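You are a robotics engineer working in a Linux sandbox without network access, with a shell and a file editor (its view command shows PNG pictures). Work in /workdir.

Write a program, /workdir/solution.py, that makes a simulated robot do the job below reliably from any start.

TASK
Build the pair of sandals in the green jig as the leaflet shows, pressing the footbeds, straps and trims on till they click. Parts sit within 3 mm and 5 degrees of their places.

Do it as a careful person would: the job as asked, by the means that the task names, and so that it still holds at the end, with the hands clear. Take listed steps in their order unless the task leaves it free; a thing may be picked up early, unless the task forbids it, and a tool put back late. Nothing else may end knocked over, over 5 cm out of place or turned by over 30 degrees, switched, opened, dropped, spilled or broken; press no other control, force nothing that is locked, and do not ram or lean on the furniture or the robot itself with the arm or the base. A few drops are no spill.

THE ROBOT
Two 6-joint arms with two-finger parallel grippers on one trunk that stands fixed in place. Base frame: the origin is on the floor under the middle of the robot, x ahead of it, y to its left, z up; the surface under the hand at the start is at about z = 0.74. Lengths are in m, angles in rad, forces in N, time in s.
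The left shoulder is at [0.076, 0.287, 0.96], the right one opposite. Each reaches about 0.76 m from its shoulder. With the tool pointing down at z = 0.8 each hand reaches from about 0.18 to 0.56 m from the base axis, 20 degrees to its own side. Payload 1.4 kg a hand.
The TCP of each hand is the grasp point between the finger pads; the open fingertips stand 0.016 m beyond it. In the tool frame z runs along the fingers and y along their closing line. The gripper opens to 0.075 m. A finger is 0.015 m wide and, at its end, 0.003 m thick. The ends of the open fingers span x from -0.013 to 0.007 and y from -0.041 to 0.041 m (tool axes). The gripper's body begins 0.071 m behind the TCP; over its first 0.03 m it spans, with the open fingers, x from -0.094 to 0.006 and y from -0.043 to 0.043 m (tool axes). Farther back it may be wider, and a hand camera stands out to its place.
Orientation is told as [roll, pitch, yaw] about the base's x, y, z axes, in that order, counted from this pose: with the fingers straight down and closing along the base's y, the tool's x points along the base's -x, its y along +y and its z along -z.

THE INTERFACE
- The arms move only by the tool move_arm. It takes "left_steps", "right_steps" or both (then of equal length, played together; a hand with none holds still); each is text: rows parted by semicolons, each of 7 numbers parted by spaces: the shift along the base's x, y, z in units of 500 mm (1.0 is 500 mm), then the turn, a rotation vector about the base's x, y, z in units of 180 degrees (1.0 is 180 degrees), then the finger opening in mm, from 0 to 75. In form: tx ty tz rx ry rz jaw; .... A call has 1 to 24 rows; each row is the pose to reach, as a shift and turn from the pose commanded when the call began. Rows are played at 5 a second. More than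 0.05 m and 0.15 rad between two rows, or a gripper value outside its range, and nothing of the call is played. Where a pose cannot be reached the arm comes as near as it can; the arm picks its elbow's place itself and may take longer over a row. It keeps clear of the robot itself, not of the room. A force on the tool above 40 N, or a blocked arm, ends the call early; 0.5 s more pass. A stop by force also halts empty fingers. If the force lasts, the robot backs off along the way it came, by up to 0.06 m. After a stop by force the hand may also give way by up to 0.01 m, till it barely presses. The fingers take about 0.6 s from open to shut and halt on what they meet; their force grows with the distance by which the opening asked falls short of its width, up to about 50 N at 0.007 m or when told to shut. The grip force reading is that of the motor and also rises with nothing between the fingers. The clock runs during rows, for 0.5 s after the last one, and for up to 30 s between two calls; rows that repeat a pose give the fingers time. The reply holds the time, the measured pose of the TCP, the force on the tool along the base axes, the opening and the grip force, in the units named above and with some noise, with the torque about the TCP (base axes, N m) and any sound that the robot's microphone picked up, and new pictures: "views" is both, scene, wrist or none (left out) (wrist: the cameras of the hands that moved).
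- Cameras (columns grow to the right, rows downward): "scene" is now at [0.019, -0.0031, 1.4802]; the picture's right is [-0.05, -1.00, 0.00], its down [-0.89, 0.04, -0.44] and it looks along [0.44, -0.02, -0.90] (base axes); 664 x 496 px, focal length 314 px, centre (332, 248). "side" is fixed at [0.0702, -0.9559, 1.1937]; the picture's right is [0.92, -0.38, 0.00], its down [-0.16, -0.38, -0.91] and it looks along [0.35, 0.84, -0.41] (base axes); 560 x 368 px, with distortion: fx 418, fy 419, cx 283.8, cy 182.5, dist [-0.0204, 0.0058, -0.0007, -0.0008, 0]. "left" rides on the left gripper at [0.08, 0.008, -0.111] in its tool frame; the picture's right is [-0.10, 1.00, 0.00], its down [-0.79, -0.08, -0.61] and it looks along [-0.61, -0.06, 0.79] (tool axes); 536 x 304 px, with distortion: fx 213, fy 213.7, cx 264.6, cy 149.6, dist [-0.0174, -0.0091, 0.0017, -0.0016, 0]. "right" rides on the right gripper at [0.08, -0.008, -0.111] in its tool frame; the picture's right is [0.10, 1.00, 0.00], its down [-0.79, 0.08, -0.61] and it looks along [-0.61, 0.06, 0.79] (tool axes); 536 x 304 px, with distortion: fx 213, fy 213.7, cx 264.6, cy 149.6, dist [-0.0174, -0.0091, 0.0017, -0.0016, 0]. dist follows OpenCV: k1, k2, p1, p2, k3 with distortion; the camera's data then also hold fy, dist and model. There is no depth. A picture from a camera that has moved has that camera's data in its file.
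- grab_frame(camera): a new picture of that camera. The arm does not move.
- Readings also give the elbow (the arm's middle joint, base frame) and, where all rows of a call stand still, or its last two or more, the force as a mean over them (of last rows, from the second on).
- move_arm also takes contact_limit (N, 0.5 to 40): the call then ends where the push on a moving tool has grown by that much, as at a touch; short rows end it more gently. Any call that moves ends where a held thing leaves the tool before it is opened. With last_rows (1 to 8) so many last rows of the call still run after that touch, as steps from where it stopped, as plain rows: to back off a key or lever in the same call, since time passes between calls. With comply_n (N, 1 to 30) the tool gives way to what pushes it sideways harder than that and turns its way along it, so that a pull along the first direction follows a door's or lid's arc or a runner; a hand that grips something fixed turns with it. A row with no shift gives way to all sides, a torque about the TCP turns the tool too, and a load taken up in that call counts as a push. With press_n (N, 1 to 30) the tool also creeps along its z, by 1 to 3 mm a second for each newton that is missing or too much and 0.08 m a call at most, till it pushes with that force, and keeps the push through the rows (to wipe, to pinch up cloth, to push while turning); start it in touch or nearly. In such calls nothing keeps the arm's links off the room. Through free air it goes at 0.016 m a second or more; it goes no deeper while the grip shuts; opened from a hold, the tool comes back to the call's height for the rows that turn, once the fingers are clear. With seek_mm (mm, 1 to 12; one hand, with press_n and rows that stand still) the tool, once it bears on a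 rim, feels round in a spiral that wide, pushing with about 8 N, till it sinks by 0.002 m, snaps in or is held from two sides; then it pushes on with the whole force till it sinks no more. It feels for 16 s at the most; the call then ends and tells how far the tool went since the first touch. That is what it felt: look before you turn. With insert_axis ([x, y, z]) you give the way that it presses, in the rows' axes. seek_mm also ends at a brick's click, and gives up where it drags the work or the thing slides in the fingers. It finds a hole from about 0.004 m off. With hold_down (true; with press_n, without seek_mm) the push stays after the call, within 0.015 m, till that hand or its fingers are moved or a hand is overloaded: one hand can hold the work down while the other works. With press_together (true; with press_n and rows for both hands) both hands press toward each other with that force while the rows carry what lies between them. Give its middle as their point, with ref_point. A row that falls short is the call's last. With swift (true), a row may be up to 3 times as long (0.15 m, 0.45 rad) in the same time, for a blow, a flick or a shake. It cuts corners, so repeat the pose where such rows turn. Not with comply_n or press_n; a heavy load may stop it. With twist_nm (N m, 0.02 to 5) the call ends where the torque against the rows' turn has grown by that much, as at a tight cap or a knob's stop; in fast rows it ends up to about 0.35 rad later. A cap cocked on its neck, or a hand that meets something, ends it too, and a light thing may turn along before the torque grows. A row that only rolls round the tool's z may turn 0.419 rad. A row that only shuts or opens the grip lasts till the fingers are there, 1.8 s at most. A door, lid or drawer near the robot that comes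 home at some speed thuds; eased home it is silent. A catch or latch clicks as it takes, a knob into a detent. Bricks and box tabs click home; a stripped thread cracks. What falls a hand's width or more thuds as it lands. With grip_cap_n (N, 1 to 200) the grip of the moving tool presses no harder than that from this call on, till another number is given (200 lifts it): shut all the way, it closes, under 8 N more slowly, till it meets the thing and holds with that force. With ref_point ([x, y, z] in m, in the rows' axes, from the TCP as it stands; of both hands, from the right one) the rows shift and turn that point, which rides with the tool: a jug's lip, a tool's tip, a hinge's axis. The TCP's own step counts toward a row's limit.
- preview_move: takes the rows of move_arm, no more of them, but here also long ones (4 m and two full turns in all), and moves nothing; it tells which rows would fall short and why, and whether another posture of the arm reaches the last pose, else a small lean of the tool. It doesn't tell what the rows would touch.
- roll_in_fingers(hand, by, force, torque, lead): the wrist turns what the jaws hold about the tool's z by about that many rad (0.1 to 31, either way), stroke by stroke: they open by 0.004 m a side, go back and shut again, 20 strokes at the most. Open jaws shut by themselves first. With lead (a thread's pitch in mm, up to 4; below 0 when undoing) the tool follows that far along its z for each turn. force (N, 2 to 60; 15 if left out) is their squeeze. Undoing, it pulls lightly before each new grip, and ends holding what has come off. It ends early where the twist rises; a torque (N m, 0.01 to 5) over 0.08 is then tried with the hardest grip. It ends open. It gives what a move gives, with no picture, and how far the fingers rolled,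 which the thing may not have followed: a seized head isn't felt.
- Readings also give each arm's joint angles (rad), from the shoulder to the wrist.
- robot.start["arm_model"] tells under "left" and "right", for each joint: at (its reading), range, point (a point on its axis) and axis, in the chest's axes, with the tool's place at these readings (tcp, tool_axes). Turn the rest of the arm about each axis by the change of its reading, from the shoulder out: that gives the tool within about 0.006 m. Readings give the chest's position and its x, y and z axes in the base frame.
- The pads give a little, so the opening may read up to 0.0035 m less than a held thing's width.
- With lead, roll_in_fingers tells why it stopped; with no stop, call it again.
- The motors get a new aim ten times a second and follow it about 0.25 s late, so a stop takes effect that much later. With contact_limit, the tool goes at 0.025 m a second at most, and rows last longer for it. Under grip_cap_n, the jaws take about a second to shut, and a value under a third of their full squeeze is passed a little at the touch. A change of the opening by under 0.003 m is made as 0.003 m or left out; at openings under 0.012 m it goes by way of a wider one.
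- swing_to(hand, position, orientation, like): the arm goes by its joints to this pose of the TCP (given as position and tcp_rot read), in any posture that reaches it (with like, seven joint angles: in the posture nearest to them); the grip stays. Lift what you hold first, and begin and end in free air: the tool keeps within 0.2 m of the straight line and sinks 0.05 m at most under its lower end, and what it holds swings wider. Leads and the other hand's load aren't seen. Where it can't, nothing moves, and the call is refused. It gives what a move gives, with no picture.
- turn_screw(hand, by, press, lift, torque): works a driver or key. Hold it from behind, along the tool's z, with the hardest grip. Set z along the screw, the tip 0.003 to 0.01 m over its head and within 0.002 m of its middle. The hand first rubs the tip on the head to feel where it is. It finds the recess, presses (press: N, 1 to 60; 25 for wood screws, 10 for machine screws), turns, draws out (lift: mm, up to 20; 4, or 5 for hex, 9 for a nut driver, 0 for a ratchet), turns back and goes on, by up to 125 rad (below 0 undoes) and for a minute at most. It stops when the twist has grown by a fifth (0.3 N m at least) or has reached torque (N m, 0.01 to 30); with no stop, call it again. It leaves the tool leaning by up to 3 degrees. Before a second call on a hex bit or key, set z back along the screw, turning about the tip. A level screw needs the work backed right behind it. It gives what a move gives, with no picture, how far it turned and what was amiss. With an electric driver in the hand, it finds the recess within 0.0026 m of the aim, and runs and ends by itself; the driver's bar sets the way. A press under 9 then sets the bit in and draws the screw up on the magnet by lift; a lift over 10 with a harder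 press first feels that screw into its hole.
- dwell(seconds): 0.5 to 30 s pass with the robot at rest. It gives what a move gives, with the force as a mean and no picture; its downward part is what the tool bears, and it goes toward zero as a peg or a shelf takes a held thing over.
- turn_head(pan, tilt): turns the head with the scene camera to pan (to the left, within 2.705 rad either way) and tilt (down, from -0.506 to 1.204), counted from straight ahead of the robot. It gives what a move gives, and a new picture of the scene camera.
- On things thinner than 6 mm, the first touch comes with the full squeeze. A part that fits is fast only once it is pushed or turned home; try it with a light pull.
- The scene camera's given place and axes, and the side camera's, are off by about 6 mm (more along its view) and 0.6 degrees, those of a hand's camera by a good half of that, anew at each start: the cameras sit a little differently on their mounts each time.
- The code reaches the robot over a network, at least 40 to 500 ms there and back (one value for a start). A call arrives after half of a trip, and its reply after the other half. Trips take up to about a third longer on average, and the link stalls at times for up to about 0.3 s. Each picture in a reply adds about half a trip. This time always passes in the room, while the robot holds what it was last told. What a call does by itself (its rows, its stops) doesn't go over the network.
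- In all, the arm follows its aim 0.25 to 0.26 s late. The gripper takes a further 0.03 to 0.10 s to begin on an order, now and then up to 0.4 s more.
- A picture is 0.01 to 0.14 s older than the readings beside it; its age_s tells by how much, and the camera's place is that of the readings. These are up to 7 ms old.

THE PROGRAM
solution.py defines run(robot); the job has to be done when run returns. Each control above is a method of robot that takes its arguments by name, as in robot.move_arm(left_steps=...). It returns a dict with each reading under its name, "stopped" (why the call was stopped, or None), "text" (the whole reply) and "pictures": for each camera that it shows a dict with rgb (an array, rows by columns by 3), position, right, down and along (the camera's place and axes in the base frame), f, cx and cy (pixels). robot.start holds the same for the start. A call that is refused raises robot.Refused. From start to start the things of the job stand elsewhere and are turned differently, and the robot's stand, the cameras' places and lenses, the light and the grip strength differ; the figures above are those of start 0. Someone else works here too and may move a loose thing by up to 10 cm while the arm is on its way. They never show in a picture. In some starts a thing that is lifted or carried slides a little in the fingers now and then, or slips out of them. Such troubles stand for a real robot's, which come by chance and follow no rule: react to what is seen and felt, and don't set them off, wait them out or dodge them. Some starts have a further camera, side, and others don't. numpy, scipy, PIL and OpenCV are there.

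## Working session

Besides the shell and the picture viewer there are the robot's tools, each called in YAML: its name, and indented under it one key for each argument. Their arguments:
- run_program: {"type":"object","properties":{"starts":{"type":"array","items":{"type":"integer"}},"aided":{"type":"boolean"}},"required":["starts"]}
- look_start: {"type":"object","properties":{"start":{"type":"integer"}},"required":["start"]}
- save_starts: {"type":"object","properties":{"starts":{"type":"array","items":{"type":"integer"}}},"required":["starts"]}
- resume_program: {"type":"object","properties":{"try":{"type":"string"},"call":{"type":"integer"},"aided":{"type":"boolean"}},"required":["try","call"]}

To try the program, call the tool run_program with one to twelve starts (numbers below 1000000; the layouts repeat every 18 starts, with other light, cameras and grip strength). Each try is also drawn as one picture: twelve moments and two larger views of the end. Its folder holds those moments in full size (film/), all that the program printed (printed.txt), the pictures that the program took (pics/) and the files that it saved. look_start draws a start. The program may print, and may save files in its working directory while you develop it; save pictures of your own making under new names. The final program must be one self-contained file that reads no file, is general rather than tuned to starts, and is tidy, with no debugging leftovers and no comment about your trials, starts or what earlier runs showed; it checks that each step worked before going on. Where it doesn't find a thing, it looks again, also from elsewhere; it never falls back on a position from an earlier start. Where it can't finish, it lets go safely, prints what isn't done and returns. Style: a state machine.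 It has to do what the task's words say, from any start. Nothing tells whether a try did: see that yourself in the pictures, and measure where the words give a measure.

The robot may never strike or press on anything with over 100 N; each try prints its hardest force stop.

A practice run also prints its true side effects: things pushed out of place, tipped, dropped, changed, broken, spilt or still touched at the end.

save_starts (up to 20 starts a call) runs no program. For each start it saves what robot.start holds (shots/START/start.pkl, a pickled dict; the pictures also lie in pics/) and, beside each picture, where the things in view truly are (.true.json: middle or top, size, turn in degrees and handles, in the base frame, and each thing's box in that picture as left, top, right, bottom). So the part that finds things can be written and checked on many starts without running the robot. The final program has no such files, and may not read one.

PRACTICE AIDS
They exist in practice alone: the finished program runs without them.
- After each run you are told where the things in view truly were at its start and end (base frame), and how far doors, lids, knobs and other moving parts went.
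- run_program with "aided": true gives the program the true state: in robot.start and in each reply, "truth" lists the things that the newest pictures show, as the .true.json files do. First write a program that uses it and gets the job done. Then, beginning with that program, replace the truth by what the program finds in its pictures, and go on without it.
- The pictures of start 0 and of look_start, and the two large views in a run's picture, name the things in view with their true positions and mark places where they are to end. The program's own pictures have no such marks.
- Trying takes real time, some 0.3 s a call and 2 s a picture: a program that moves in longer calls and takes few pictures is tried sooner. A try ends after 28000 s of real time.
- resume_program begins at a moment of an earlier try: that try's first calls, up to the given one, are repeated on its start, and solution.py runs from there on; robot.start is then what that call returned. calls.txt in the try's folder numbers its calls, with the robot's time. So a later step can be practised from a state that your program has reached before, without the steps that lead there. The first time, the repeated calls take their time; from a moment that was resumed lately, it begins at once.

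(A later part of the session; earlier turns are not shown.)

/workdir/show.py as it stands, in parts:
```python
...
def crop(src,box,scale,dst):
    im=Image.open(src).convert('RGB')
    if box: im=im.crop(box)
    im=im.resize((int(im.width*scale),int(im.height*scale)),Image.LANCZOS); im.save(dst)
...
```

View /workdir/v/a.png

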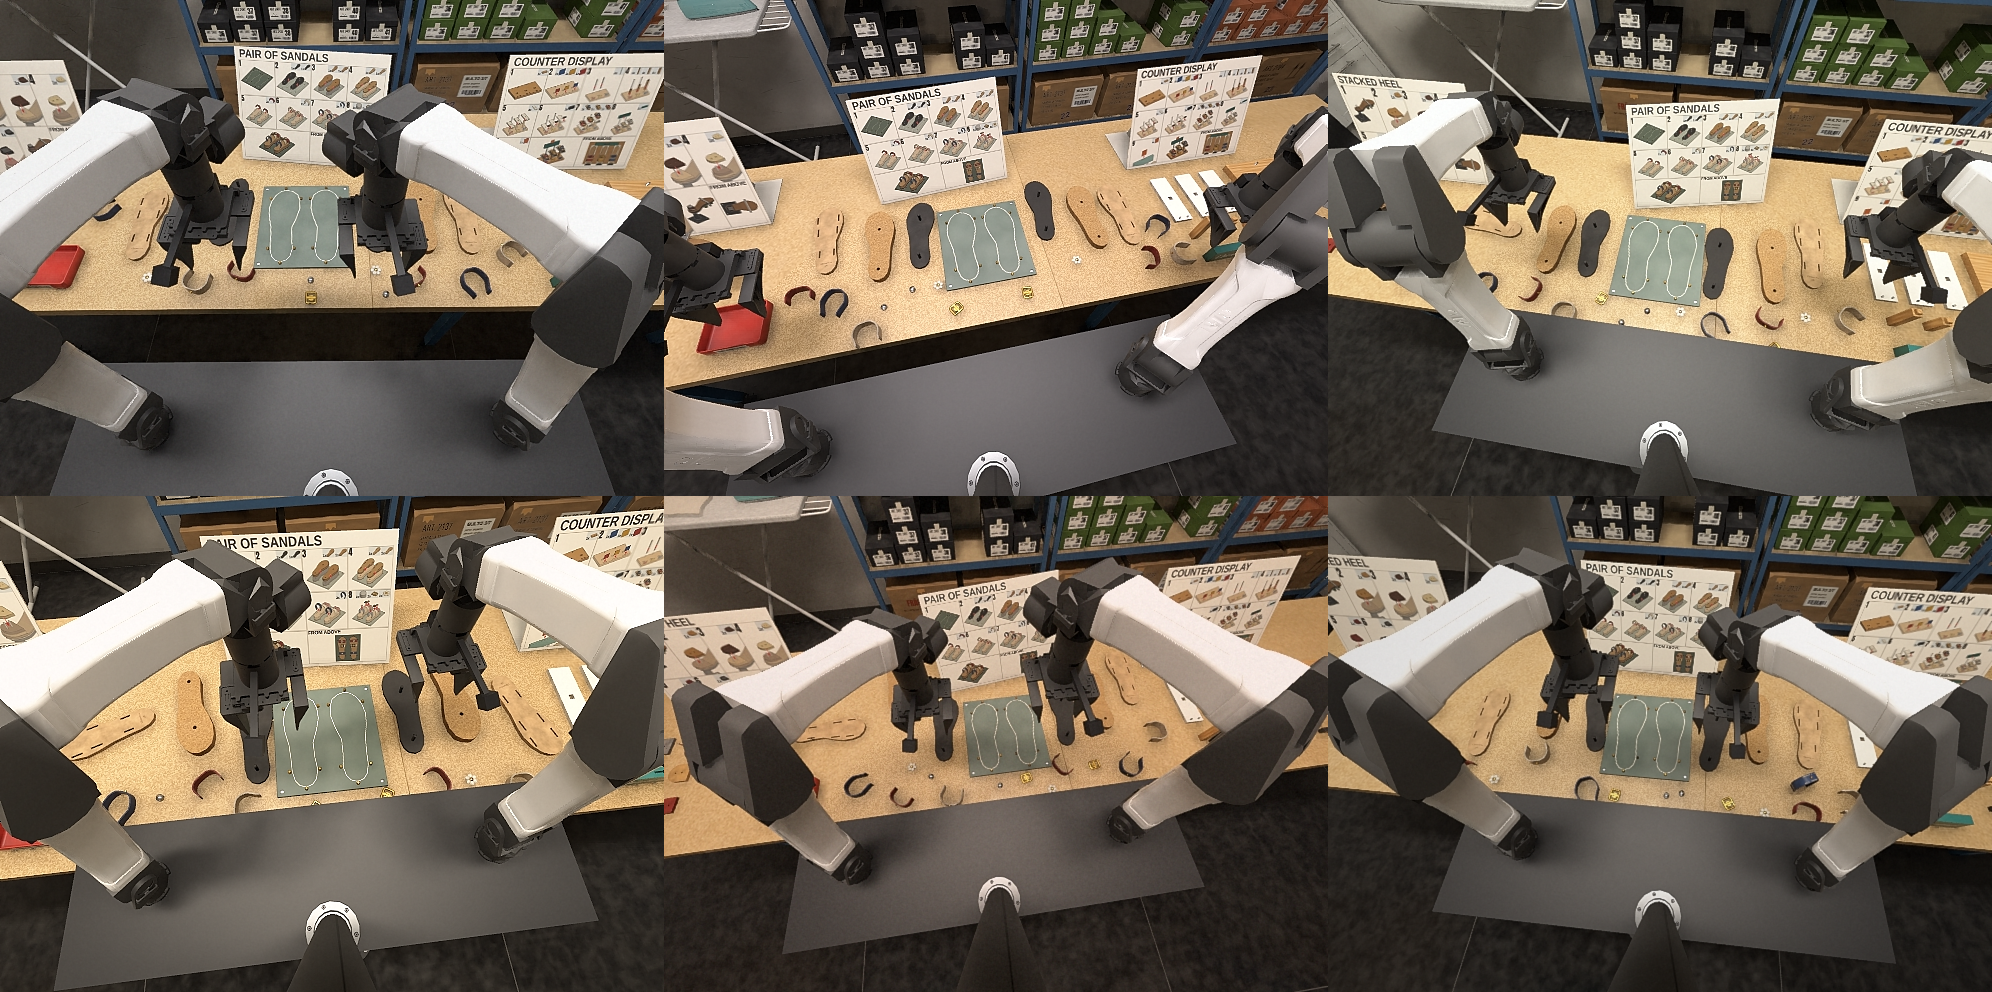

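```bash
mkdir -p /workdir/x && cd /workdir; cat > x/lib0.py <<'E'
import numpy as np, pickle, time, os
from scipy.spatial.transform import Rotation as Ro
np.set_printoptions(precision=4,suppress=True,linewidth=160)
R0=np.diag([-1.,1,-1])
def rv(v): return Ro.from_rotvec(v).as_matrix()
def lg(R): return Ro.from_matrix(R).as_rotvec()
def Rx(a): return rv([a,0,0])
def Ry(a): return rv([0,a,0])
def Rz(a): return rv([0,0,a])
def rpy(r,p,y): return Rz(y)@Ry(p)@Rx(r)@R0
RREF=np.array([[0,0,1.],[0,1,0],[-1,0,0]])
SG={'left':1,'right':-1}
LO=np.array([-2.58,-1.536,0.035,-1.536,-1.536,-2.059]);HI=np.array([2.58,2.059,3.054,1.536,1.536,2.059])
def fk(h,q):
    R=Rz(q[0]);p=np.array([.06,.3*SG[h],.96])+R@[.02,0,0]
    R=R@Ry(q[1]);p=p+R@[0,0,.264]
    R=R@Ry(q[2]-np.pi/2);p=p+R@[.245,0,.06]
    R=R@Ry(q[3]);p=p+R@[.074,0,0]
    R=R@Rz(q[4])@Rx(q[5]);p=p+R@[.1663,0,-.044]
    return p,R@RREF
def q_of(h,j):
    s=SG[h];return np.array([-s*j[0],j[1],j[3],j[4],s*(j[5]-np.pi/2),-s*j[6]])
def ik(h,p,R):
    W=p-R@[.044,0,.1663]-[.06,.3*SG[h],.96]
    az=np.arctan2(W[1],W[0]);M=Rz(-az)@R@RREF.T
    b=np.arcsin(np.clip(M[1,0],-1,1));ph=np.arctan2(-M[2,0],M[0,0])
    N=(Ry(ph)@Rz(b)).T@M;ro=np.arctan2(N[2,1],N[1,1])
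    r=np.hypot(W[0],W[1])-.02-.074*np.cos(ph);z=W[2]+.074*np.sin(ph)
    a,c=.264,np.hypot(.245,.06);d=np.hypot(r,z)
    cs=(d*d-a*a-c*c)/(2*a*c)
    if abs(cs)>1: return None
    e=np.arccos(cs);q2=np.arctan2(r,z)-np.arctan2(c*np.sin(e),a+c*np.cos(e))
    q3=e+np.arctan2(.06,.245)
    return np.array([az,q2,q3,ph-q2-q3+np.pi/2,b,ro])
def ok(q,m=0.03): return q is not None and np.all(q>LO+m) and np.all(q<HI-m)
class Bot:
    def __init__(s,robot):
        s.r=robot;s.log=[];s.last=robot.start;s.cmd={};s.jaw={}
        for h in SG: s.cmd[h]=s.pose(h);s.jaw[h]=75
        s.rec('start',{},robot.start)
    def rec(s,n,a,o,tag=None):
        s.last=o;d=dict(o);s.log.append(dict(n=n,a=a,o=d,cmd={h:s.cmd[h] for h in SG},tag=tag,t=time.time()))
    def call(s,n,tag=None,**a):
        o=getattr(s.r,n)(**a);s.rec(n,a,o,tag);return o
    def pose(s,h): return np.array(s.last[h+'_position']),rpy(*s.last[h+'_tcp_rot'])
    def q(s,h): return q_of(h,s.last[h+'_joint angles'])
    def rows(s,h,poses,jaw=None,tag=None,**kw):
        if jaw is not None: s.jaw[h]=jaw
        while poses:
            ch,poses=poses[:24],poses[24:]
            p0,Rr=s.cmd[h]
            t='; '.join(' '.join('%.6f'%x for x in [*((p-p0)/.5),*(lg(R@Rr.T)/np.pi),s.jaw[h]]) for p,R in ch)
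            s.cmd[h]=ch[-1]
            k=dict(kw)
            if poses: k.pop('views',None)
            o=s.call('move_arm',tag=tag,**{h+'_steps':t},**k)
            if o['stopped']: print('STOP',o['stopped']);s.cmd[h]=s.pose(h);break
        return o
    def line(s,h,p,R=None,step=.04,hold=0,**kw):
        p0,Rr=s.cmd[h];R=Rr if R is None else R;p=np.array(p,float);w=lg(R@Rr.T)
        n=int(max(1,np.ceil(np.linalg.norm(p-p0)/step),np.ceil(np.linalg.norm(w)/.13)))
        return s.rows(h,[(p0+(p-p0)*i/n,rv(w*i/n)@Rr) for i in range(1,n+1)]+[(p,R)]*hold,**kw)
    def joint(s,h,p,R,hold=0,**kw):
        q0=ik(h,*s.cmd[h]);q1=ik(h,np.array(p,float),R);assert ok(q1,0),(p,q1)
        for n in range(1,200):
            P=[fk(h,q0+(q1-q0)*i/n) for i in range(n+1)]
            if all(np.linalg.norm(a[0]-b[0])<.045 and np.linalg.norm(lg(a[1]@b[1].T))<.14 for a,b in zip(P,P[1:])): break
        return s.rows(h,P[1:]+[P[-1]]*hold,**kw)
    def save(s): pickle.dump(s.log,open('log.pkl','wb'))
E
cat > x/e1.py <<'E'
def run(robot):
    b=Bot(robot)
    print(os.getcwd(),os.path.exists('/workdir/x'),os.cpu_count())
    try:
        t=time.time();a=np.random.rand(1000,1000);a@a;print('mm',time.time()-t)
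        for h in SG: print(fk(h,b.q(h))[0],b.pose(h)[0],ik(h,*b.pose(h)),b.q(h))
        b.joint('right',[.25,-.55,.98],rpy(0,0,-.9));b.joint('left',[.25,.55,.98],rpy(0,0,.9))
        b.call('grab_frame',camera='scene',tag='scene')
        b.call('turn_head',pan=0.0,tilt=0.75,tag='scene2')
        h='left'
        for x,y,z,pi in [(.62,.0,.93,-.25),(.68,.09,.92,-.25),(.68,-.07,.92,-.25),(.68,-.07,.86,-.25),(.68,.07,.86,-.25)]:
            o=b.joint(h,[x,y,z],rpy(0,pi,0),views='wrist',hold=1,tag='leaf')
            print(o['text'] if x==.62 else b.pose(h)[0])
        b.line(h,[.6,.07,.9])
        for x,y,z,pi,ya in [(.55,.0,.85,0,0),(.50,0,.85,.3,0),(.5,.19,.82,0,0),(.5,.33,.82,0,0),(.345,.244,.83,0,0),(.345,.244,.83,0,1.2),(.345,.244,.83,0,-1.5),(.34,.326,.80,0,0),(.29,.15,.78,0,0),(.33,-.02,.78,0,0)]:
            o=b.joint(h,[x,y,z],rpy(0,pi,ya),views='wrist',hold=1,tag='part')
            print(b.pose(h)[0]-[x,y,z],lg(b.pose(h)[1]@b.cmd[h][1].T),o[h+'_contact_force'])
        print(o.get('truth'))
    finally: b.save()
E
cat x/lib0.py x/e1.py > solution.py
```

```text
(no output)
```

run_program:
  starts: [1]
  aided: true

```text
start 1: the program crashed; ended at 7 s after 4 calls; force stops 0; side effects: none; picture: runs/003_start1/film.png
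truly, at the start (base frame, m): left outsole middle [0.497, 0.187, 0.757], turned -85.0 degrees; left cork platform middle [0.518, -0.3, 0.75], turned -90.0 degrees; right outsole middle [0.526, -0.197, 0.757], turned -89.0 degrees; right cork platform middle [0.523, 0.336, 0.75], turned -91.0 degrees; left footbed middle [0.698, 0.496, 0.745], turned -86.0 degrees; toe strap middle [0.341, 0.326, 0.752], turned 31.0 degrees; leather flower middle [0.299, 0.124, 0.745], turned -70.0 degrees; instep strap middle [0.345, 0.244, 0.769], turned -90.0 degrees; dress buckle middle [0.282, 0.189, 0.744], turned 52.0 degrees; ankle strap middle [0.341, 0.516, 0.751], turned -71.0 degrees; dome stud middle [0.392, -0.119, 0.746], turned 112.0 degrees; right footbed middle [0.518, -0.415, 0.745], turned -90.0 degrees; toe strap middle [0.353, -0.255, 0.752], turned -90.0 degrees; leather flower middle [0.325, -0.055, 0.745], turned -169.0 degrees; instep strap middle [0.388, -0.533, 0.753], turned 25.0 degrees; dress buckle middle [0.333, 0.013, 0.744], turned -118.0 degrees
truly, at the end (base frame, m): left outsole middle [0.497, 0.187, 0.757], turned -85.0 degrees; left cork platform middle [0.518, -0.3, 0.75], turned -90.0 degrees; right outsole middle [0.526, -0.197, 0.757], turned -89.0 degrees; right cork platform middle [0.523, 0.336, 0.75], turned -91.0 degrees; left footbed middle [0.698, 0.496, 0.745], turned -86.0 degrees; toe strap middle [0.341, 0.326, 0.752], turned 31.0 degrees; leather flower middle [0.299, 0.124, 0.745], turned -70.0 degrees; instep strap middle [0.345, 0.244, 0.769], turned -90.0 degrees; dress buckle middle [0.282, 0.189, 0.744], turned 52.0 degrees; ankle strap middle [0.341, 0.516, 0.751], turned -71.0 degrees; dome stud middle [0.392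, -0.119, 0.746], turned 112.0 degrees; right footbed middle [0.518, -0.415, 0.745], turned -90.0 degrees; toe strap middle [0.353, -0.255, 0.752], turned -90.0 degrees; leather flower middle [0.325, -0.055, 0.745], turned -169.0 degrees; instep strap middle [0.388, -0.533, 0.753], turned 25.0 degrees; dress buckle middle [0.333, 0.013, 0.744], turned -118.0 degrees
/workdir/runs/003_start1 True 2
mm 0.056389570236206055
[0.3544 0.1737 0.9566] [0.3545 0.1739 0.9566] [-0.354   0.3459  1.5111  1.2857 -0.0057 -0.354 ] [-0.354   0.346   1.511   1.286  -0.0068 -0.354 ]
[ 0.3121 -0.1163  0.9573] [ 0.3126 -0.1161  0.9573] [0.5525 0.2968 1.5736 1.2711 0.0058 0.5505] [0.553  0.295  1.576  1.271  0.0048 0.552 ]
Traceback (most recent call last):
  File "solution.py", line 81, in run
    o=b.joint(h,[x,y,z],rpy(0,pi,0),views='wrist',hold=1,tag='leaf')
  File "solution.py", line 64, in joint
    q0=ik(h,*s.cmd[h]);q1=ik(h,np.array(p,float),R);assert ok(q1,0),(p,q1)
                                                           ~~^^^^^^
AssertionError: ([0.62, 0.0, 0.93], None)
```

```bash
cd /workdir; cat > k2.py <<'E'
import sys;sys.path.insert(0,'x')
from lib0 import *
print('radial range from the arm base for tilt (deg, + = fingers outward), roll 0 / roll 90 / roll 117')
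for z in [.755,.80,.85,.92,1.0]:
    for t in [-45,-30,-15,0,15,30,45,60,90]:
        out=[]
        for ro in [0,1.57]:
            R=Ry(-np.radians(t))@Rz(ro)@R0
            rs=[r for r in np.arange(.05,.9,.005) if ok(ik('left',np.array([.06+r,.3,z]),R))]
            out.append('%.2f-%.2f'%(min(rs),max(rs)) if rs else '-')
        print(z,t,*out,end=' | ')
    print()
E
python3 k2.py; ls runs/003_start1 runs/003_start1/*/; cat runs/003_start1/calls.txt | cut -c1-200
```

```text
radial range from the arm base for tilt (deg, + = fingers outward), roll 0 / roll 90 / roll 117
0.755 -45 0.05-0.27 0.05-0.29 | 0.755 -30 0.05-0.35 0.05-0.38 | 0.755 -15 0.05-0.42 0.05-0.46 | 0.755 0 0.07-0.49 0.10-0.53 | 0.755 15 0.12-0.55 0.16-0.59 | 0.755 30 0.19-0.61 0.22-0.65 | 0.755 45 0.25-0.67 0.06-0.70 | 0.755 60 0.32-0.72 0.08-0.73 | 0.755 90 0.59-0.75 0.10-0.73 | 
0.8 -45 0.05-0.25 0.05-0.26 | 0.8 -30 0.05-0.33 0.05-0.36 | 0.8 -15 0.05-0.41 0.05-0.45 | 0.8 0 0.05-0.48 0.05-0.52 | 0.8 15 0.08-0.54 0.13-0.59 | 0.8 30 0.16-0.61 0.21-0.65 | 0.8 45 0.24-0.67 0.06-0.70 | 0.8 60 0.30-0.72 0.08-0.74 | 0.8 90 0.57-0.76 0.10-0.74 | 
0.85 -45 0.05-0.22 0.05-0.22 | 0.85 -30 0.05-0.30 0.05-0.32 | 0.85 -15 0.05-0.39 0.05-0.42 | 0.85 0 0.05-0.47 0.05-0.51 | 0.85 15 0.05-0.53 0.05-0.58 | 0.85 30 0.07-0.60 0.05-0.64 | 0.85 45 0.14-0.66 0.06-0.70 | 0.85 60 0.29-0.72 0.08-0.74 | 0.85 90 0.53-0.77 0.10-0.76 | 
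0.92 -45 0.05-0.12 - | 0.92 -30 0.05-0.22 0.05-0.20 | 0.92 -15 0.05-0.33 0.05-0.36 | 0.92 0 0.05-0.43 0.05-0.47 | 0.92 15 0.05-0.51 0.06-0.55 | 0.92 30 0.05-0.58 0.08-0.62 | 0.92 45 0.10-0.64 0.11-0.68 | 0.92 60 0.17-0.70 0.12-0.73 | 0.92 90 0.44-0.77 0.10-0.77 | 
1.0 -45 - - | 1.0 -30 - - | 1.0 -15 - - | 1.0 0 0.11-0.34 0.14-0.38 | 1.0 15 0.07-0.46 0.10-0.51 | 1.0 30 0.06-0.54 0.11-0.59 | 1.0 45 0.09-0.61 0.13-0.65 | 1.0 60 0.12-0.68 0.15-0.71 | 1.0 90 0.30-0.76 0.34-0.77 | 
runs/003_start1:
calls.txt
film
film.png
log.pkl
pics
printed.txt
solution.py

runs/003_start1/film/:
00_0s.png
01_0s.png
02_6s.png
03_6s.png
04_6s.png
05_6s.png
06_6s.png
07_7s.png
08_7s.png
09_7s.png
10_7s.png
11_7s.png

runs/003_start1/pics/:
000_left.json
000_left.png
000_right.json
000_right.png
000_scene.json
000_scene.png
000_side.json
000_side.png
004_scene.json
004_scene.png
005_scene.json
005_scene.png
1 2.9 s move_arm
2 5.6 s move_arm
3 5.8 s grab_frame
4 7.2 s turn_head
```

View /workdir/runs/003_start1/film.png

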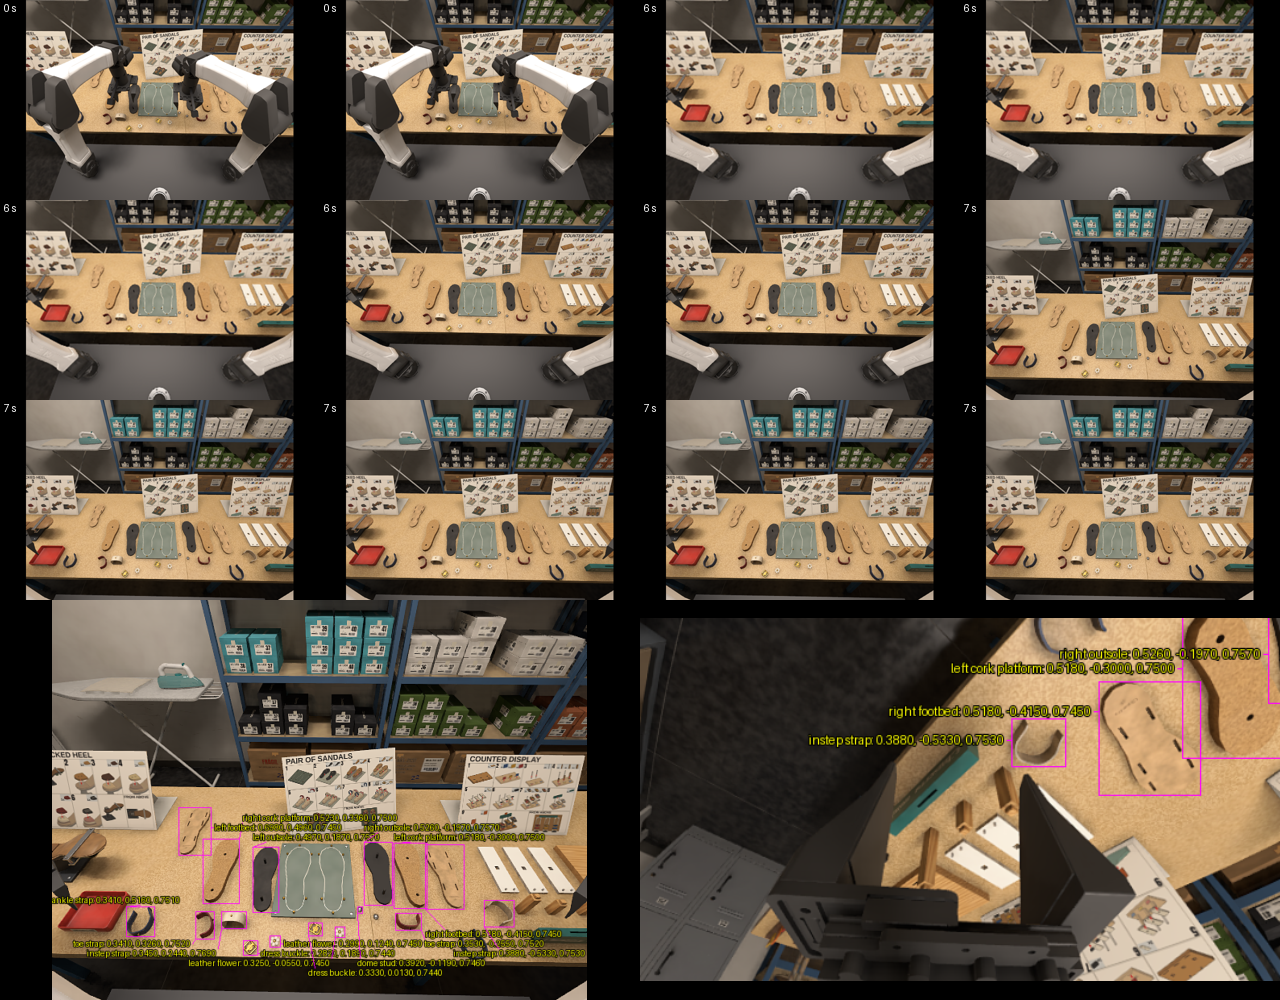

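```bash
cd /workdir; cat > x/e1.py <<'E'
def run(robot):
    b=Bot(robot)
    try:
        b.joint('right',[.25,-.55,.98],rpy(0,0,-.9))
        h='left'
        for x,y,z,pi,ya in [(.55,.03,.97,-.5,0),(.62,.09,.93,-.5,0),(.62,-.05,.93,-.5,0),(.62,-.05,.87,-.5,0),(.62,.09,.87,-.5,0),
             (.5,.05,.87,-.2,0),(.42,.05,.83,0,0),(.42,0.0,.83,.2,0),(.42,.19,.82,0,0),(.45,.33,.82,0,0),(.6,.48,.80,-.4,0),(.345,.244,.83,0,0),(.345,.244,.83,0,1.2),(.345,.244,.83,0,-1.5),(.34,.326,.80,0,0),(.34,.516,.80,0,0),(.3,.3,.85,0,0),(.29,.15,.78,0,0),(.33,-.02,.78,0,0),(.39,-.1,.78,0,0)]:
            az=np.arctan2(y-.3,x-.06)
            R=Rz(az)@Ry(pi)@Rz(-az+ya)@R0 if x<.54 else rpy(0,pi,ya)
            if not ok(ik(h,np.array([x,y,z]),R),0): print('skip',x,y,z);continue
            o=b.joint(h,[x,y,z],R,views='wrist',hold=1,tag='part')
            print(len(b.log)-1,b.pose(h)[0]-[x,y,z],lg(b.pose(h)[1]@b.cmd[h][1].T),o[h+'_contact_force'])
        print(o['text']);print([t['name'] for t in o.get('truth')])
    finally: b.save()
E
cat x/lib0.py x/e1.py > solution.py
```

```text
(no output)
```

run_program:
  starts: [1]
  aided: true

```text
start 1: the program ran to its end; ended at 34 s after 14 calls; force stops 0; side effects: none; picture: runs/004_start1/film.png
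truly, at the start (base frame, m): left outsole middle [0.497, 0.187, 0.757], turned -85.0 degrees; left cork platform middle [0.518, -0.3, 0.75], turned -90.0 degrees; right outsole middle [0.526, -0.197, 0.757], turned -89.0 degrees; right cork platform middle [0.523, 0.336, 0.75], turned -91.0 degrees; left footbed middle [0.698, 0.496, 0.745], turned -86.0 degrees; toe strap middle [0.341, 0.326, 0.752], turned 31.0 degrees; leather flower middle [0.299, 0.124, 0.745], turned -70.0 degrees; instep strap middle [0.345, 0.244, 0.769], turned -90.0 degrees; dress buckle middle [0.282, 0.189, 0.744], turned 52.0 degrees; ankle strap middle [0.341, 0.516, 0.751], turned -71.0 degrees; dome stud middle [0.392, -0.119, 0.746], turned 112.0 degrees; right footbed middle [0.518, -0.415, 0.745], turned -90.0 degrees; toe strap middle [0.353, -0.255, 0.752], turned -90.0 degrees; leather flower middle [0.325, -0.055, 0.745], turned -169.0 degrees; instep strap middle [0.388, -0.533, 0.753], turned 25.0 degrees; dress buckle middle [0.333, 0.013, 0.744], turned -118.0 degrees
truly, at the end (base frame, m): left outsole middle [0.497, 0.187, 0.757], turned -85.0 degrees; left cork platform middle [0.518, -0.3, 0.75], turned -90.0 degrees; right outsole middle [0.526, -0.197, 0.757], turned -89.0 degrees; right cork platform middle [0.523, 0.336, 0.75], turned -91.0 degrees; left footbed middle [0.698, 0.496, 0.745], turned -86.0 degrees; toe strap middle [0.341, 0.326, 0.752], turned 31.0 degrees; leather flower middle [0.299, 0.124, 0.745], turned -70.0 degrees; instep strap middle [0.345, 0.244, 0.769], turned -90.0 degrees; dress buckle middle [0.282, 0.189, 0.744], turned 52.0 degrees; ankle strap middle [0.341, 0.516, 0.751], turned -71.0 degrees; dome stud middle [0.392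, -0.119, 0.746], turned 112.0 degrees; right footbed middle [0.518, -0.415, 0.745], turned -90.0 degrees; toe strap middle [0.353, -0.255, 0.752], turned -90.0 degrees; leather flower middle [0.325, -0.055, 0.745], turned -169.0 degrees; instep strap middle [0.388, -0.533, 0.753], turned 25.0 degrees; dress buckle middle [0.333, 0.013, 0.744], turned -118.0 degrees
skip 0.55 0.03 0.97
skip 0.62 0.09 0.93
skip 0.62 -0.05 0.93
skip 0.62 -0.05 0.87
skip 0.62 0.09 0.87
2 [-0.0006  0.0023  0.0034] [-0.0031 -0.0044  0.0007] [-3.4, 1.2, 0.7]
3 [-0.0004  0.0012 -0.0025] [ 0.     0.007 -0.005] [0.2, 0.0, 0.6]
skip 0.42 0.0 0.83
4 [-0.0002  0.0024 -0.0048] [0.004 0.007 0.002] [4.8, -1.9, -0.5]
5 [0.0022 0.0037 0.0002] [ 0.007 -0.005  0.002] [-2.0, 0.4, -0.2]
6 [ 0.0004 -0.0014  0.0002] [0.0018 0.     0.0028] [-3.5, -1.4, 0.4]
7 [-0.002   0.0008 -0.0027] [-0.007  0.011 -0.003] [3.2, -0.5, -1.9]
8 [-0.001  -0.0013 -0.0003] [-0.0015  0.007  -0.008 ] [-0.5, -0.1, 0.5]
9 [0.0003 0.0008 0.0008] [0.    0.    0.009] [0.6, 0.3, 0.0]
10 [-0.0016 -0.0006  0.0007] [ 0.002  0.002 -0.011] [-1.6, 0.2, 1.1]
11 [-0.0022  0.0027  0.0014] [ 0.012 -0.002  0.   ] [-0.7, -0.6, 0.1]
12 [ 0.0015  0.0015 -0.0002] [-0.002 -0.004 -0.004] [1.3, 0.3, 0.5]
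13 [-0.0002  0.0001  0.0019] [-0.007  0.005 -0.005] [-0.7, -0.3, 0.5]
14 [0.0005 0.0004 0.0032] [-0.011  0.    -0.005] [-1.5, 1.7, 0.5]
skip 0.39 -0.1 0.78
clock: 33.6
left_position: [0.3305, -0.0196, 0.7832]
left_tcp_rot: [-0.011, 0.0, -0.005]
left_contact_force: [-1.5, 1.7, 0.5]
left_moment: [-0.03, 0.03, 0.01]
left_grip_width: 0.075
left_finger_force: 0.1
left_joint angles: [0.791, 0.857, 0.0, 1.403, 0.874, 1.564, 0.785]
left_elbow: [0.2142, 0.144, 1.133]
right_position: [0.2508, -0.5491, 0.9809]
right_tcp_rot: [-0.002, -0.005, -0.904]
right_contact_force: [-0.2, 0.0, 0.6]
right_moment: [-0.02, -0.02, 0.02]
right_grip_width: 0.075
right_finger_force: 0.0
right_joint angles: [-0.915, 0.326, 0.0, 1.44, 1.37, 1.573, -0.01]
right_elbow: [0.1239, -0.383, 1.21]
left joints allow a turn about the tool's z of: [2.967, -1.222]
chest position: [0.0001, -0.0001, 0.9599]
chest axes: [[1.0, 0.0, 0.0], [0.0, 1.0, 0.0], [0.0, 0.0, 1.0]]
head pan, tilt: [0.005, 1.025]
['left outsole', 'left cork platform', 'right outsole', 'right cork platform', 'left footbed', 'toe strap', 'leather flower', 'instep strap', 'dress buckle', 'ankle strap', 'dome stud', 'right footbed', 'toe strap', 'leather flower', 'instep strap', 'dress buckle']
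```

```bash
ls /workdir/runs/*4_start1/pics | grep png | tr '\n' ' '
```

```text
000_left.png 000_right.png 000_scene.png 000_side.png 002_left.png 003_left.png 005_left.png 006_left.png 007_left.png 009_left.png 010_left.png 012_left.png 013_left.png 015_left.png 016_left.png 017_left.png 019_left.png 
```

```bash
cd /workdir; cat > mont.py <<'E'
import sys,glob
from PIL import Image,ImageDraw
def mont(files,dst,cols=3,scale=1.0,rot=True,box=None):
    ims=[]
    for f in files:
        im=Image.open(f).convert('RGB')
        if box: im=im.crop(box)
        if rot and ('left' in f or 'right' in f): im=im.rotate(180)
        if scale!=1: im=im.resize((int(im.width*scale),int(im.height*scale)),Image.LANCZOS)
        ImageDraw.Draw(im).text((3,3),f.split('/')[-1],fill=(255,255,0));ims.append(im)
    w=max(i.width for i in ims);h=max(i.height for i in ims)
    W=Image.new('RGB',(w*min(cols,len(ims)),h*((len(ims)+cols-1)//cols)))
    for i,im in enumerate(ims): W.paste(im,(w*(i%cols),h*(i//cols)))
    W.save(dst)
if __name__=='__main__':
    mont(sys.argv[4:],sys.argv[1],int(sys.argv[2]),float(sys.argv[3]))
E
P=runs/004_start1/pics; python3 mont.py v/a.png 2 1.8 $P/00[23567]_left.png $P/009_left.png;python3 mont.py v/b.png 2 1.8 $P/01[023567]_left.png
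```

```text
(no output)
```

View /workdir/v/a.png

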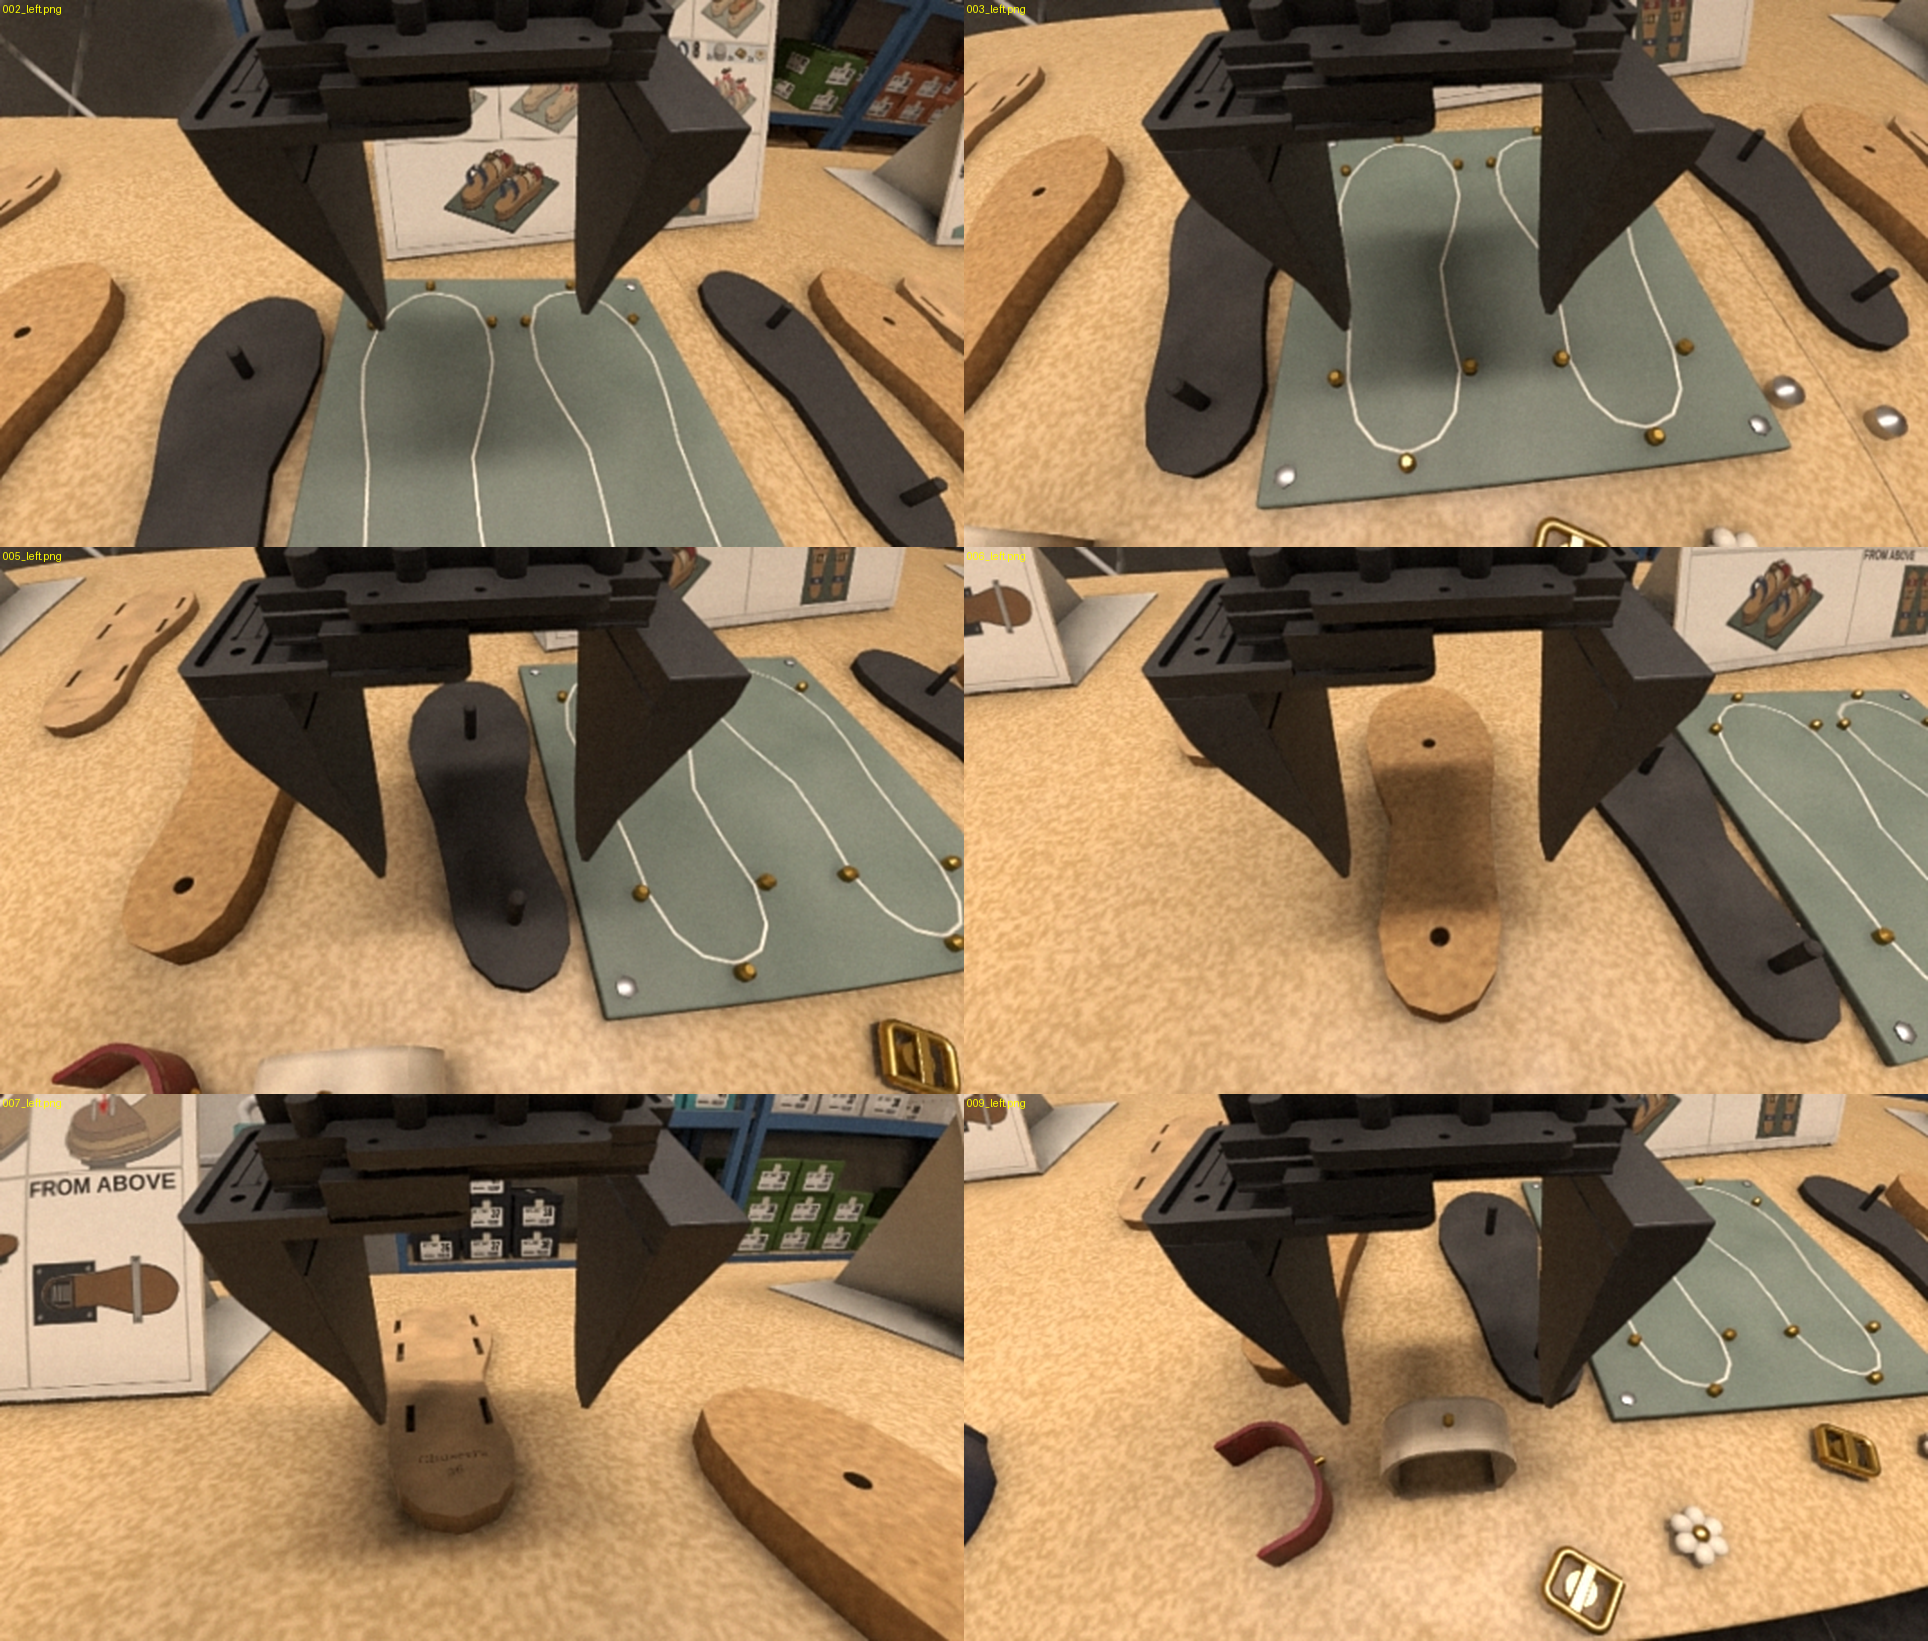

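View /workdir/v/b.png

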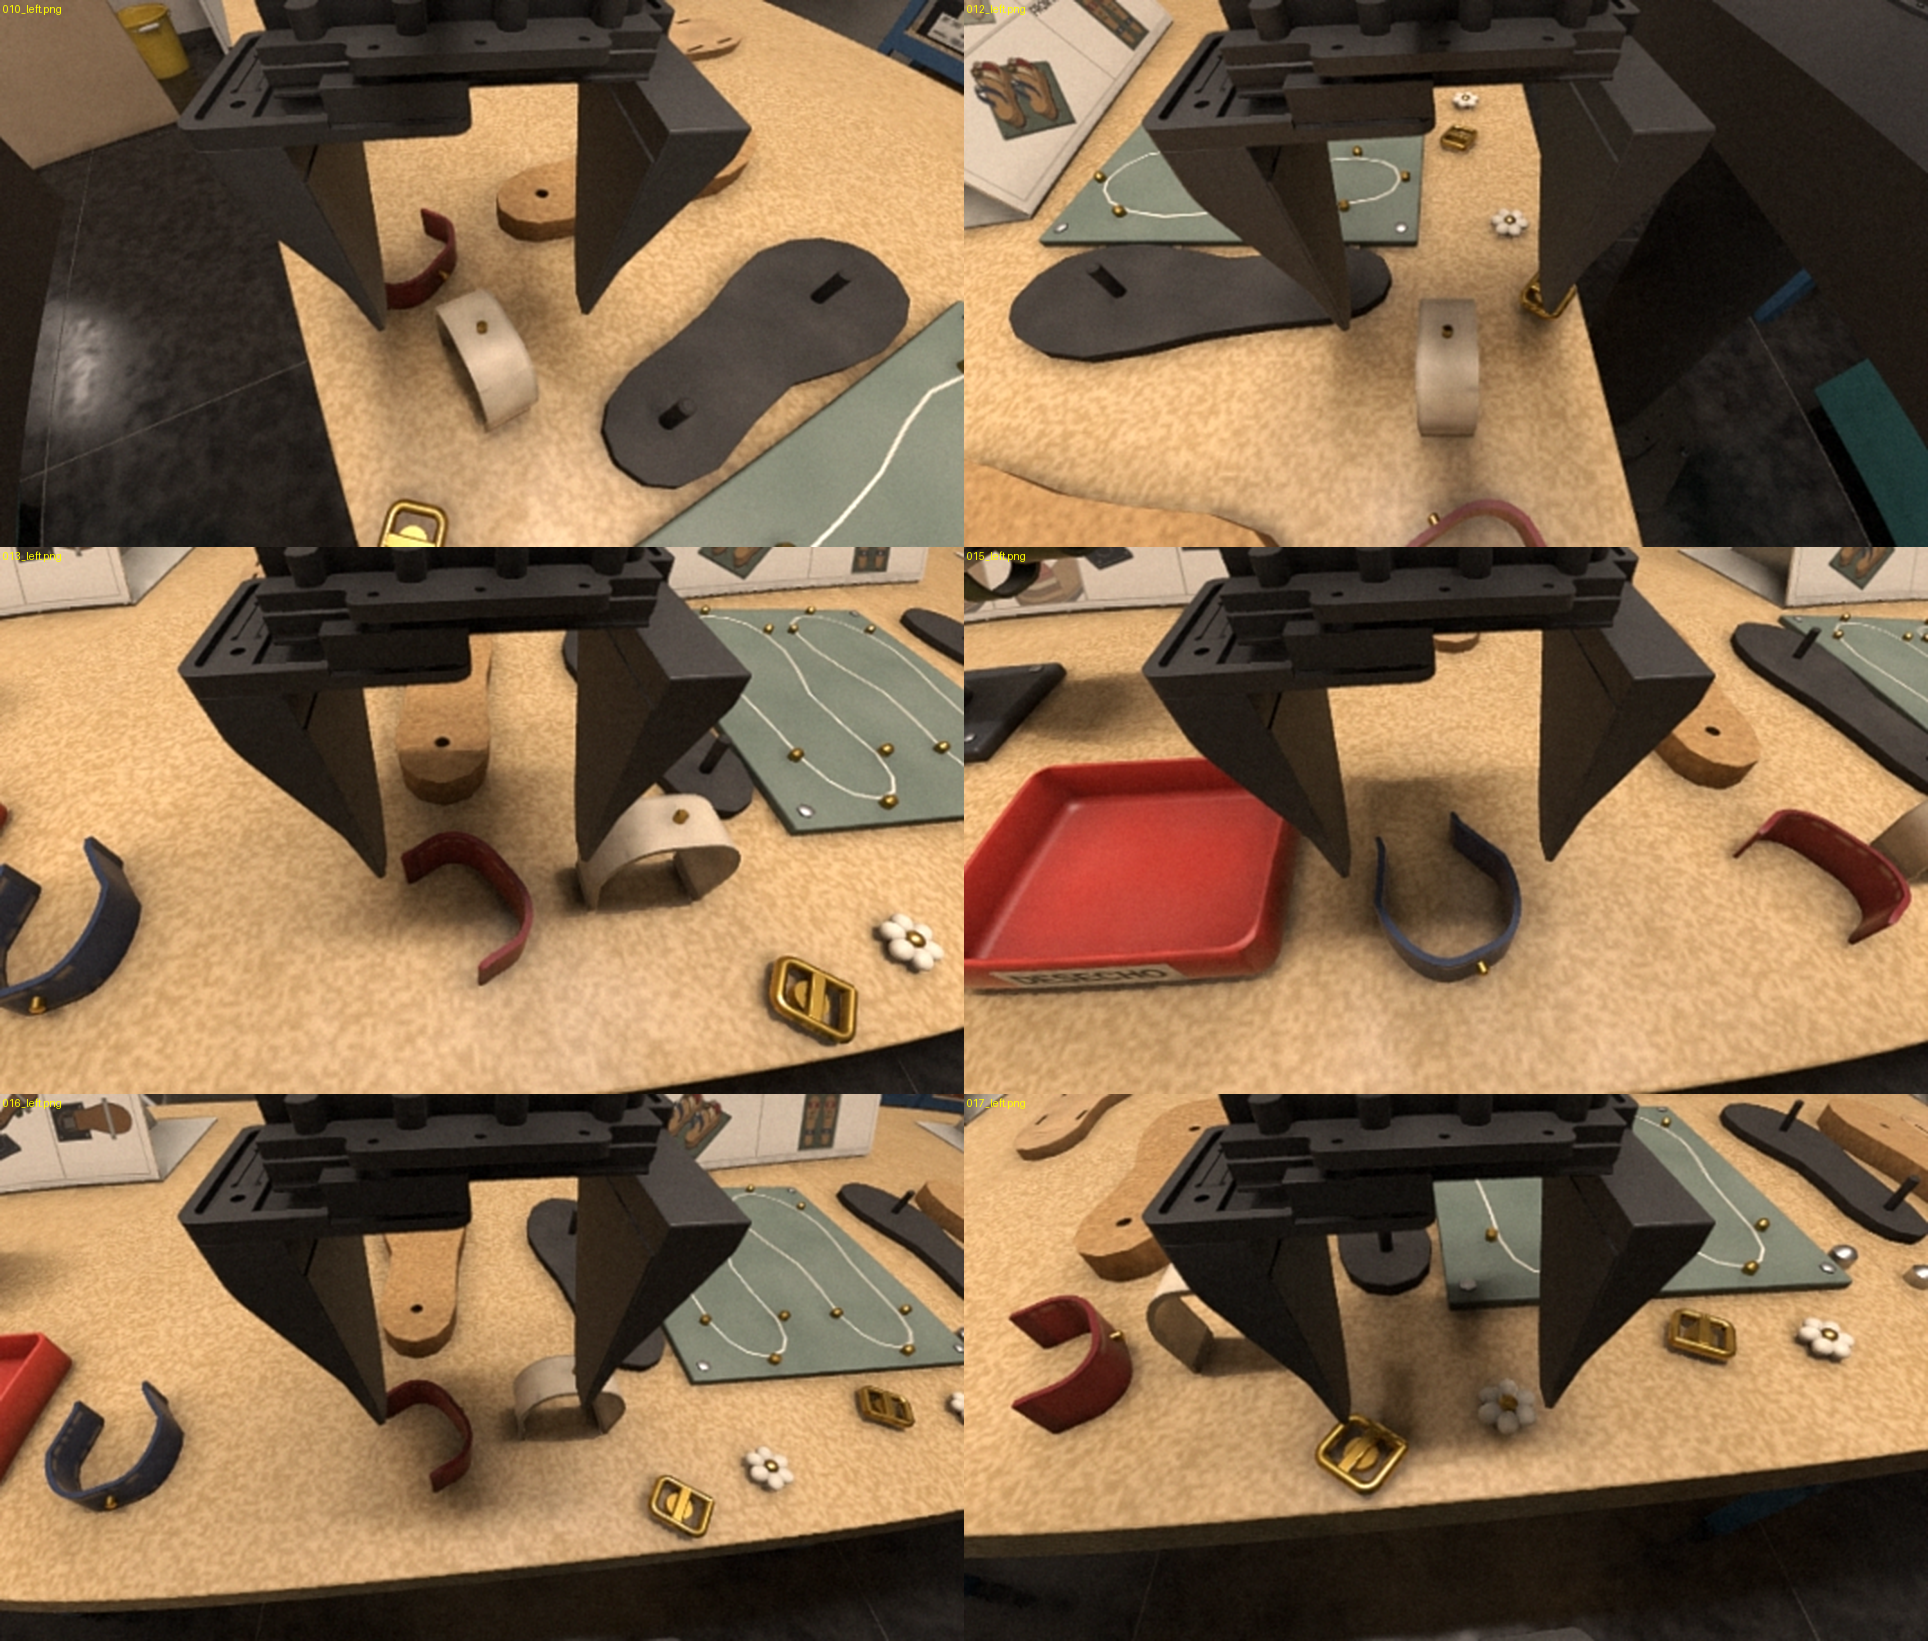

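```bash
cd /workdir; python3 - <<'E'
import json,numpy as np
c=json.load(open('runs/003_start1/pics/004_scene.json'))
def ray(c,u,v): return np.array(c['along'])+np.array(c['right'])*(u-c['cx'])/c['f']+np.array(c['down'])*(v-c['cy'])/c['f']
def hit(c,u,v,z=.74):
    d=ray(c,u,v);return np.array(c['position'])+d*(z-c['position'][2])/d[2]
c=json.load(open('shots/1/pics/000_scene.json'))
print(hit(c,299,197),hit(c,372,189), hit(c,278,287),hit(c,375,288))
for z in [.9,.95,1.0]: print(hit(c,283,87,z),hit(c,439,72,z))
c=json.load(open('shots/12/pics/000_scene.json'))
print(hit(c,300,168),hit(c,389,166), hit(c,274,300),hit(c,386,296))
for z in [.9,.95,1.0]: print(hit(c,201,40,z),hit(c,394,35,z))
E
cat > x/e1.py <<'E'
def run(robot):
    b=Bot(robot)
    try:
        b.joint('right',[.25,-.55,.98],rpy(0,0,-.9))
        h='left'
        for x,y,z,pi,ya in [(.52,.0,.97,-.6,0),(.57,.06,.92,-.7,0),(.57,-.1,.92,-.7,0),(.56,-.1,.875,-.6,0),(.56,-.02,.875,-.6,0),(.56,.07,.875,-.6,0),(.52,.06,.82,-.5,0),(.52,-.08,.82,-.5,0),(.45,-.05,.9,-.3,0)]:
            az=-.45
            R=Rz(az)@Ry(pi)@Rz(-az+ya)@R0
            if not ok(ik(h,np.array([x,y,z]),R),0): print('skip',x,y,z);continue
            o=b.joint(h,[x,y,z],R,views='wrist',hold=1,tag='part')
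    finally: b.save()
E
cat x/lib0.py x/e1.py > solution.py
```

```text
[0.65619137 0.10211421 0.74      ] [ 0.68874476 -0.11829538  0.74      ] [0.36239483 0.13809213 0.74      ] [ 0.36080059 -0.10626814  0.74      ]
[0.9547331  0.15418863 0.9       ] [ 1.03708456 -0.3350648   0.9       ]
[0.8754214  0.14106673 0.95      ] [ 0.95074629 -0.30644153  0.95      ]
[0.7961097  0.12794483 1.        ] [ 0.86440801 -0.27781825  1.        ]
[0.57022656 0.01376871 0.74      ] [ 0.54953878 -0.22084525  0.74      ] [0.22154167 0.09883895 0.74      ] [ 0.20191626 -0.15007018  0.74      ]
[0.870304  0.2273677 0.9      ] [ 0.83284165 -0.26086327  0.9       ]
[0.79614869 0.20705502 0.95      ] [ 0.7619332  -0.23886091  0.95      ]
[0.72199338 0.18674234 1.        ] [ 0.69102476 -0.21685854  1.        ]
```

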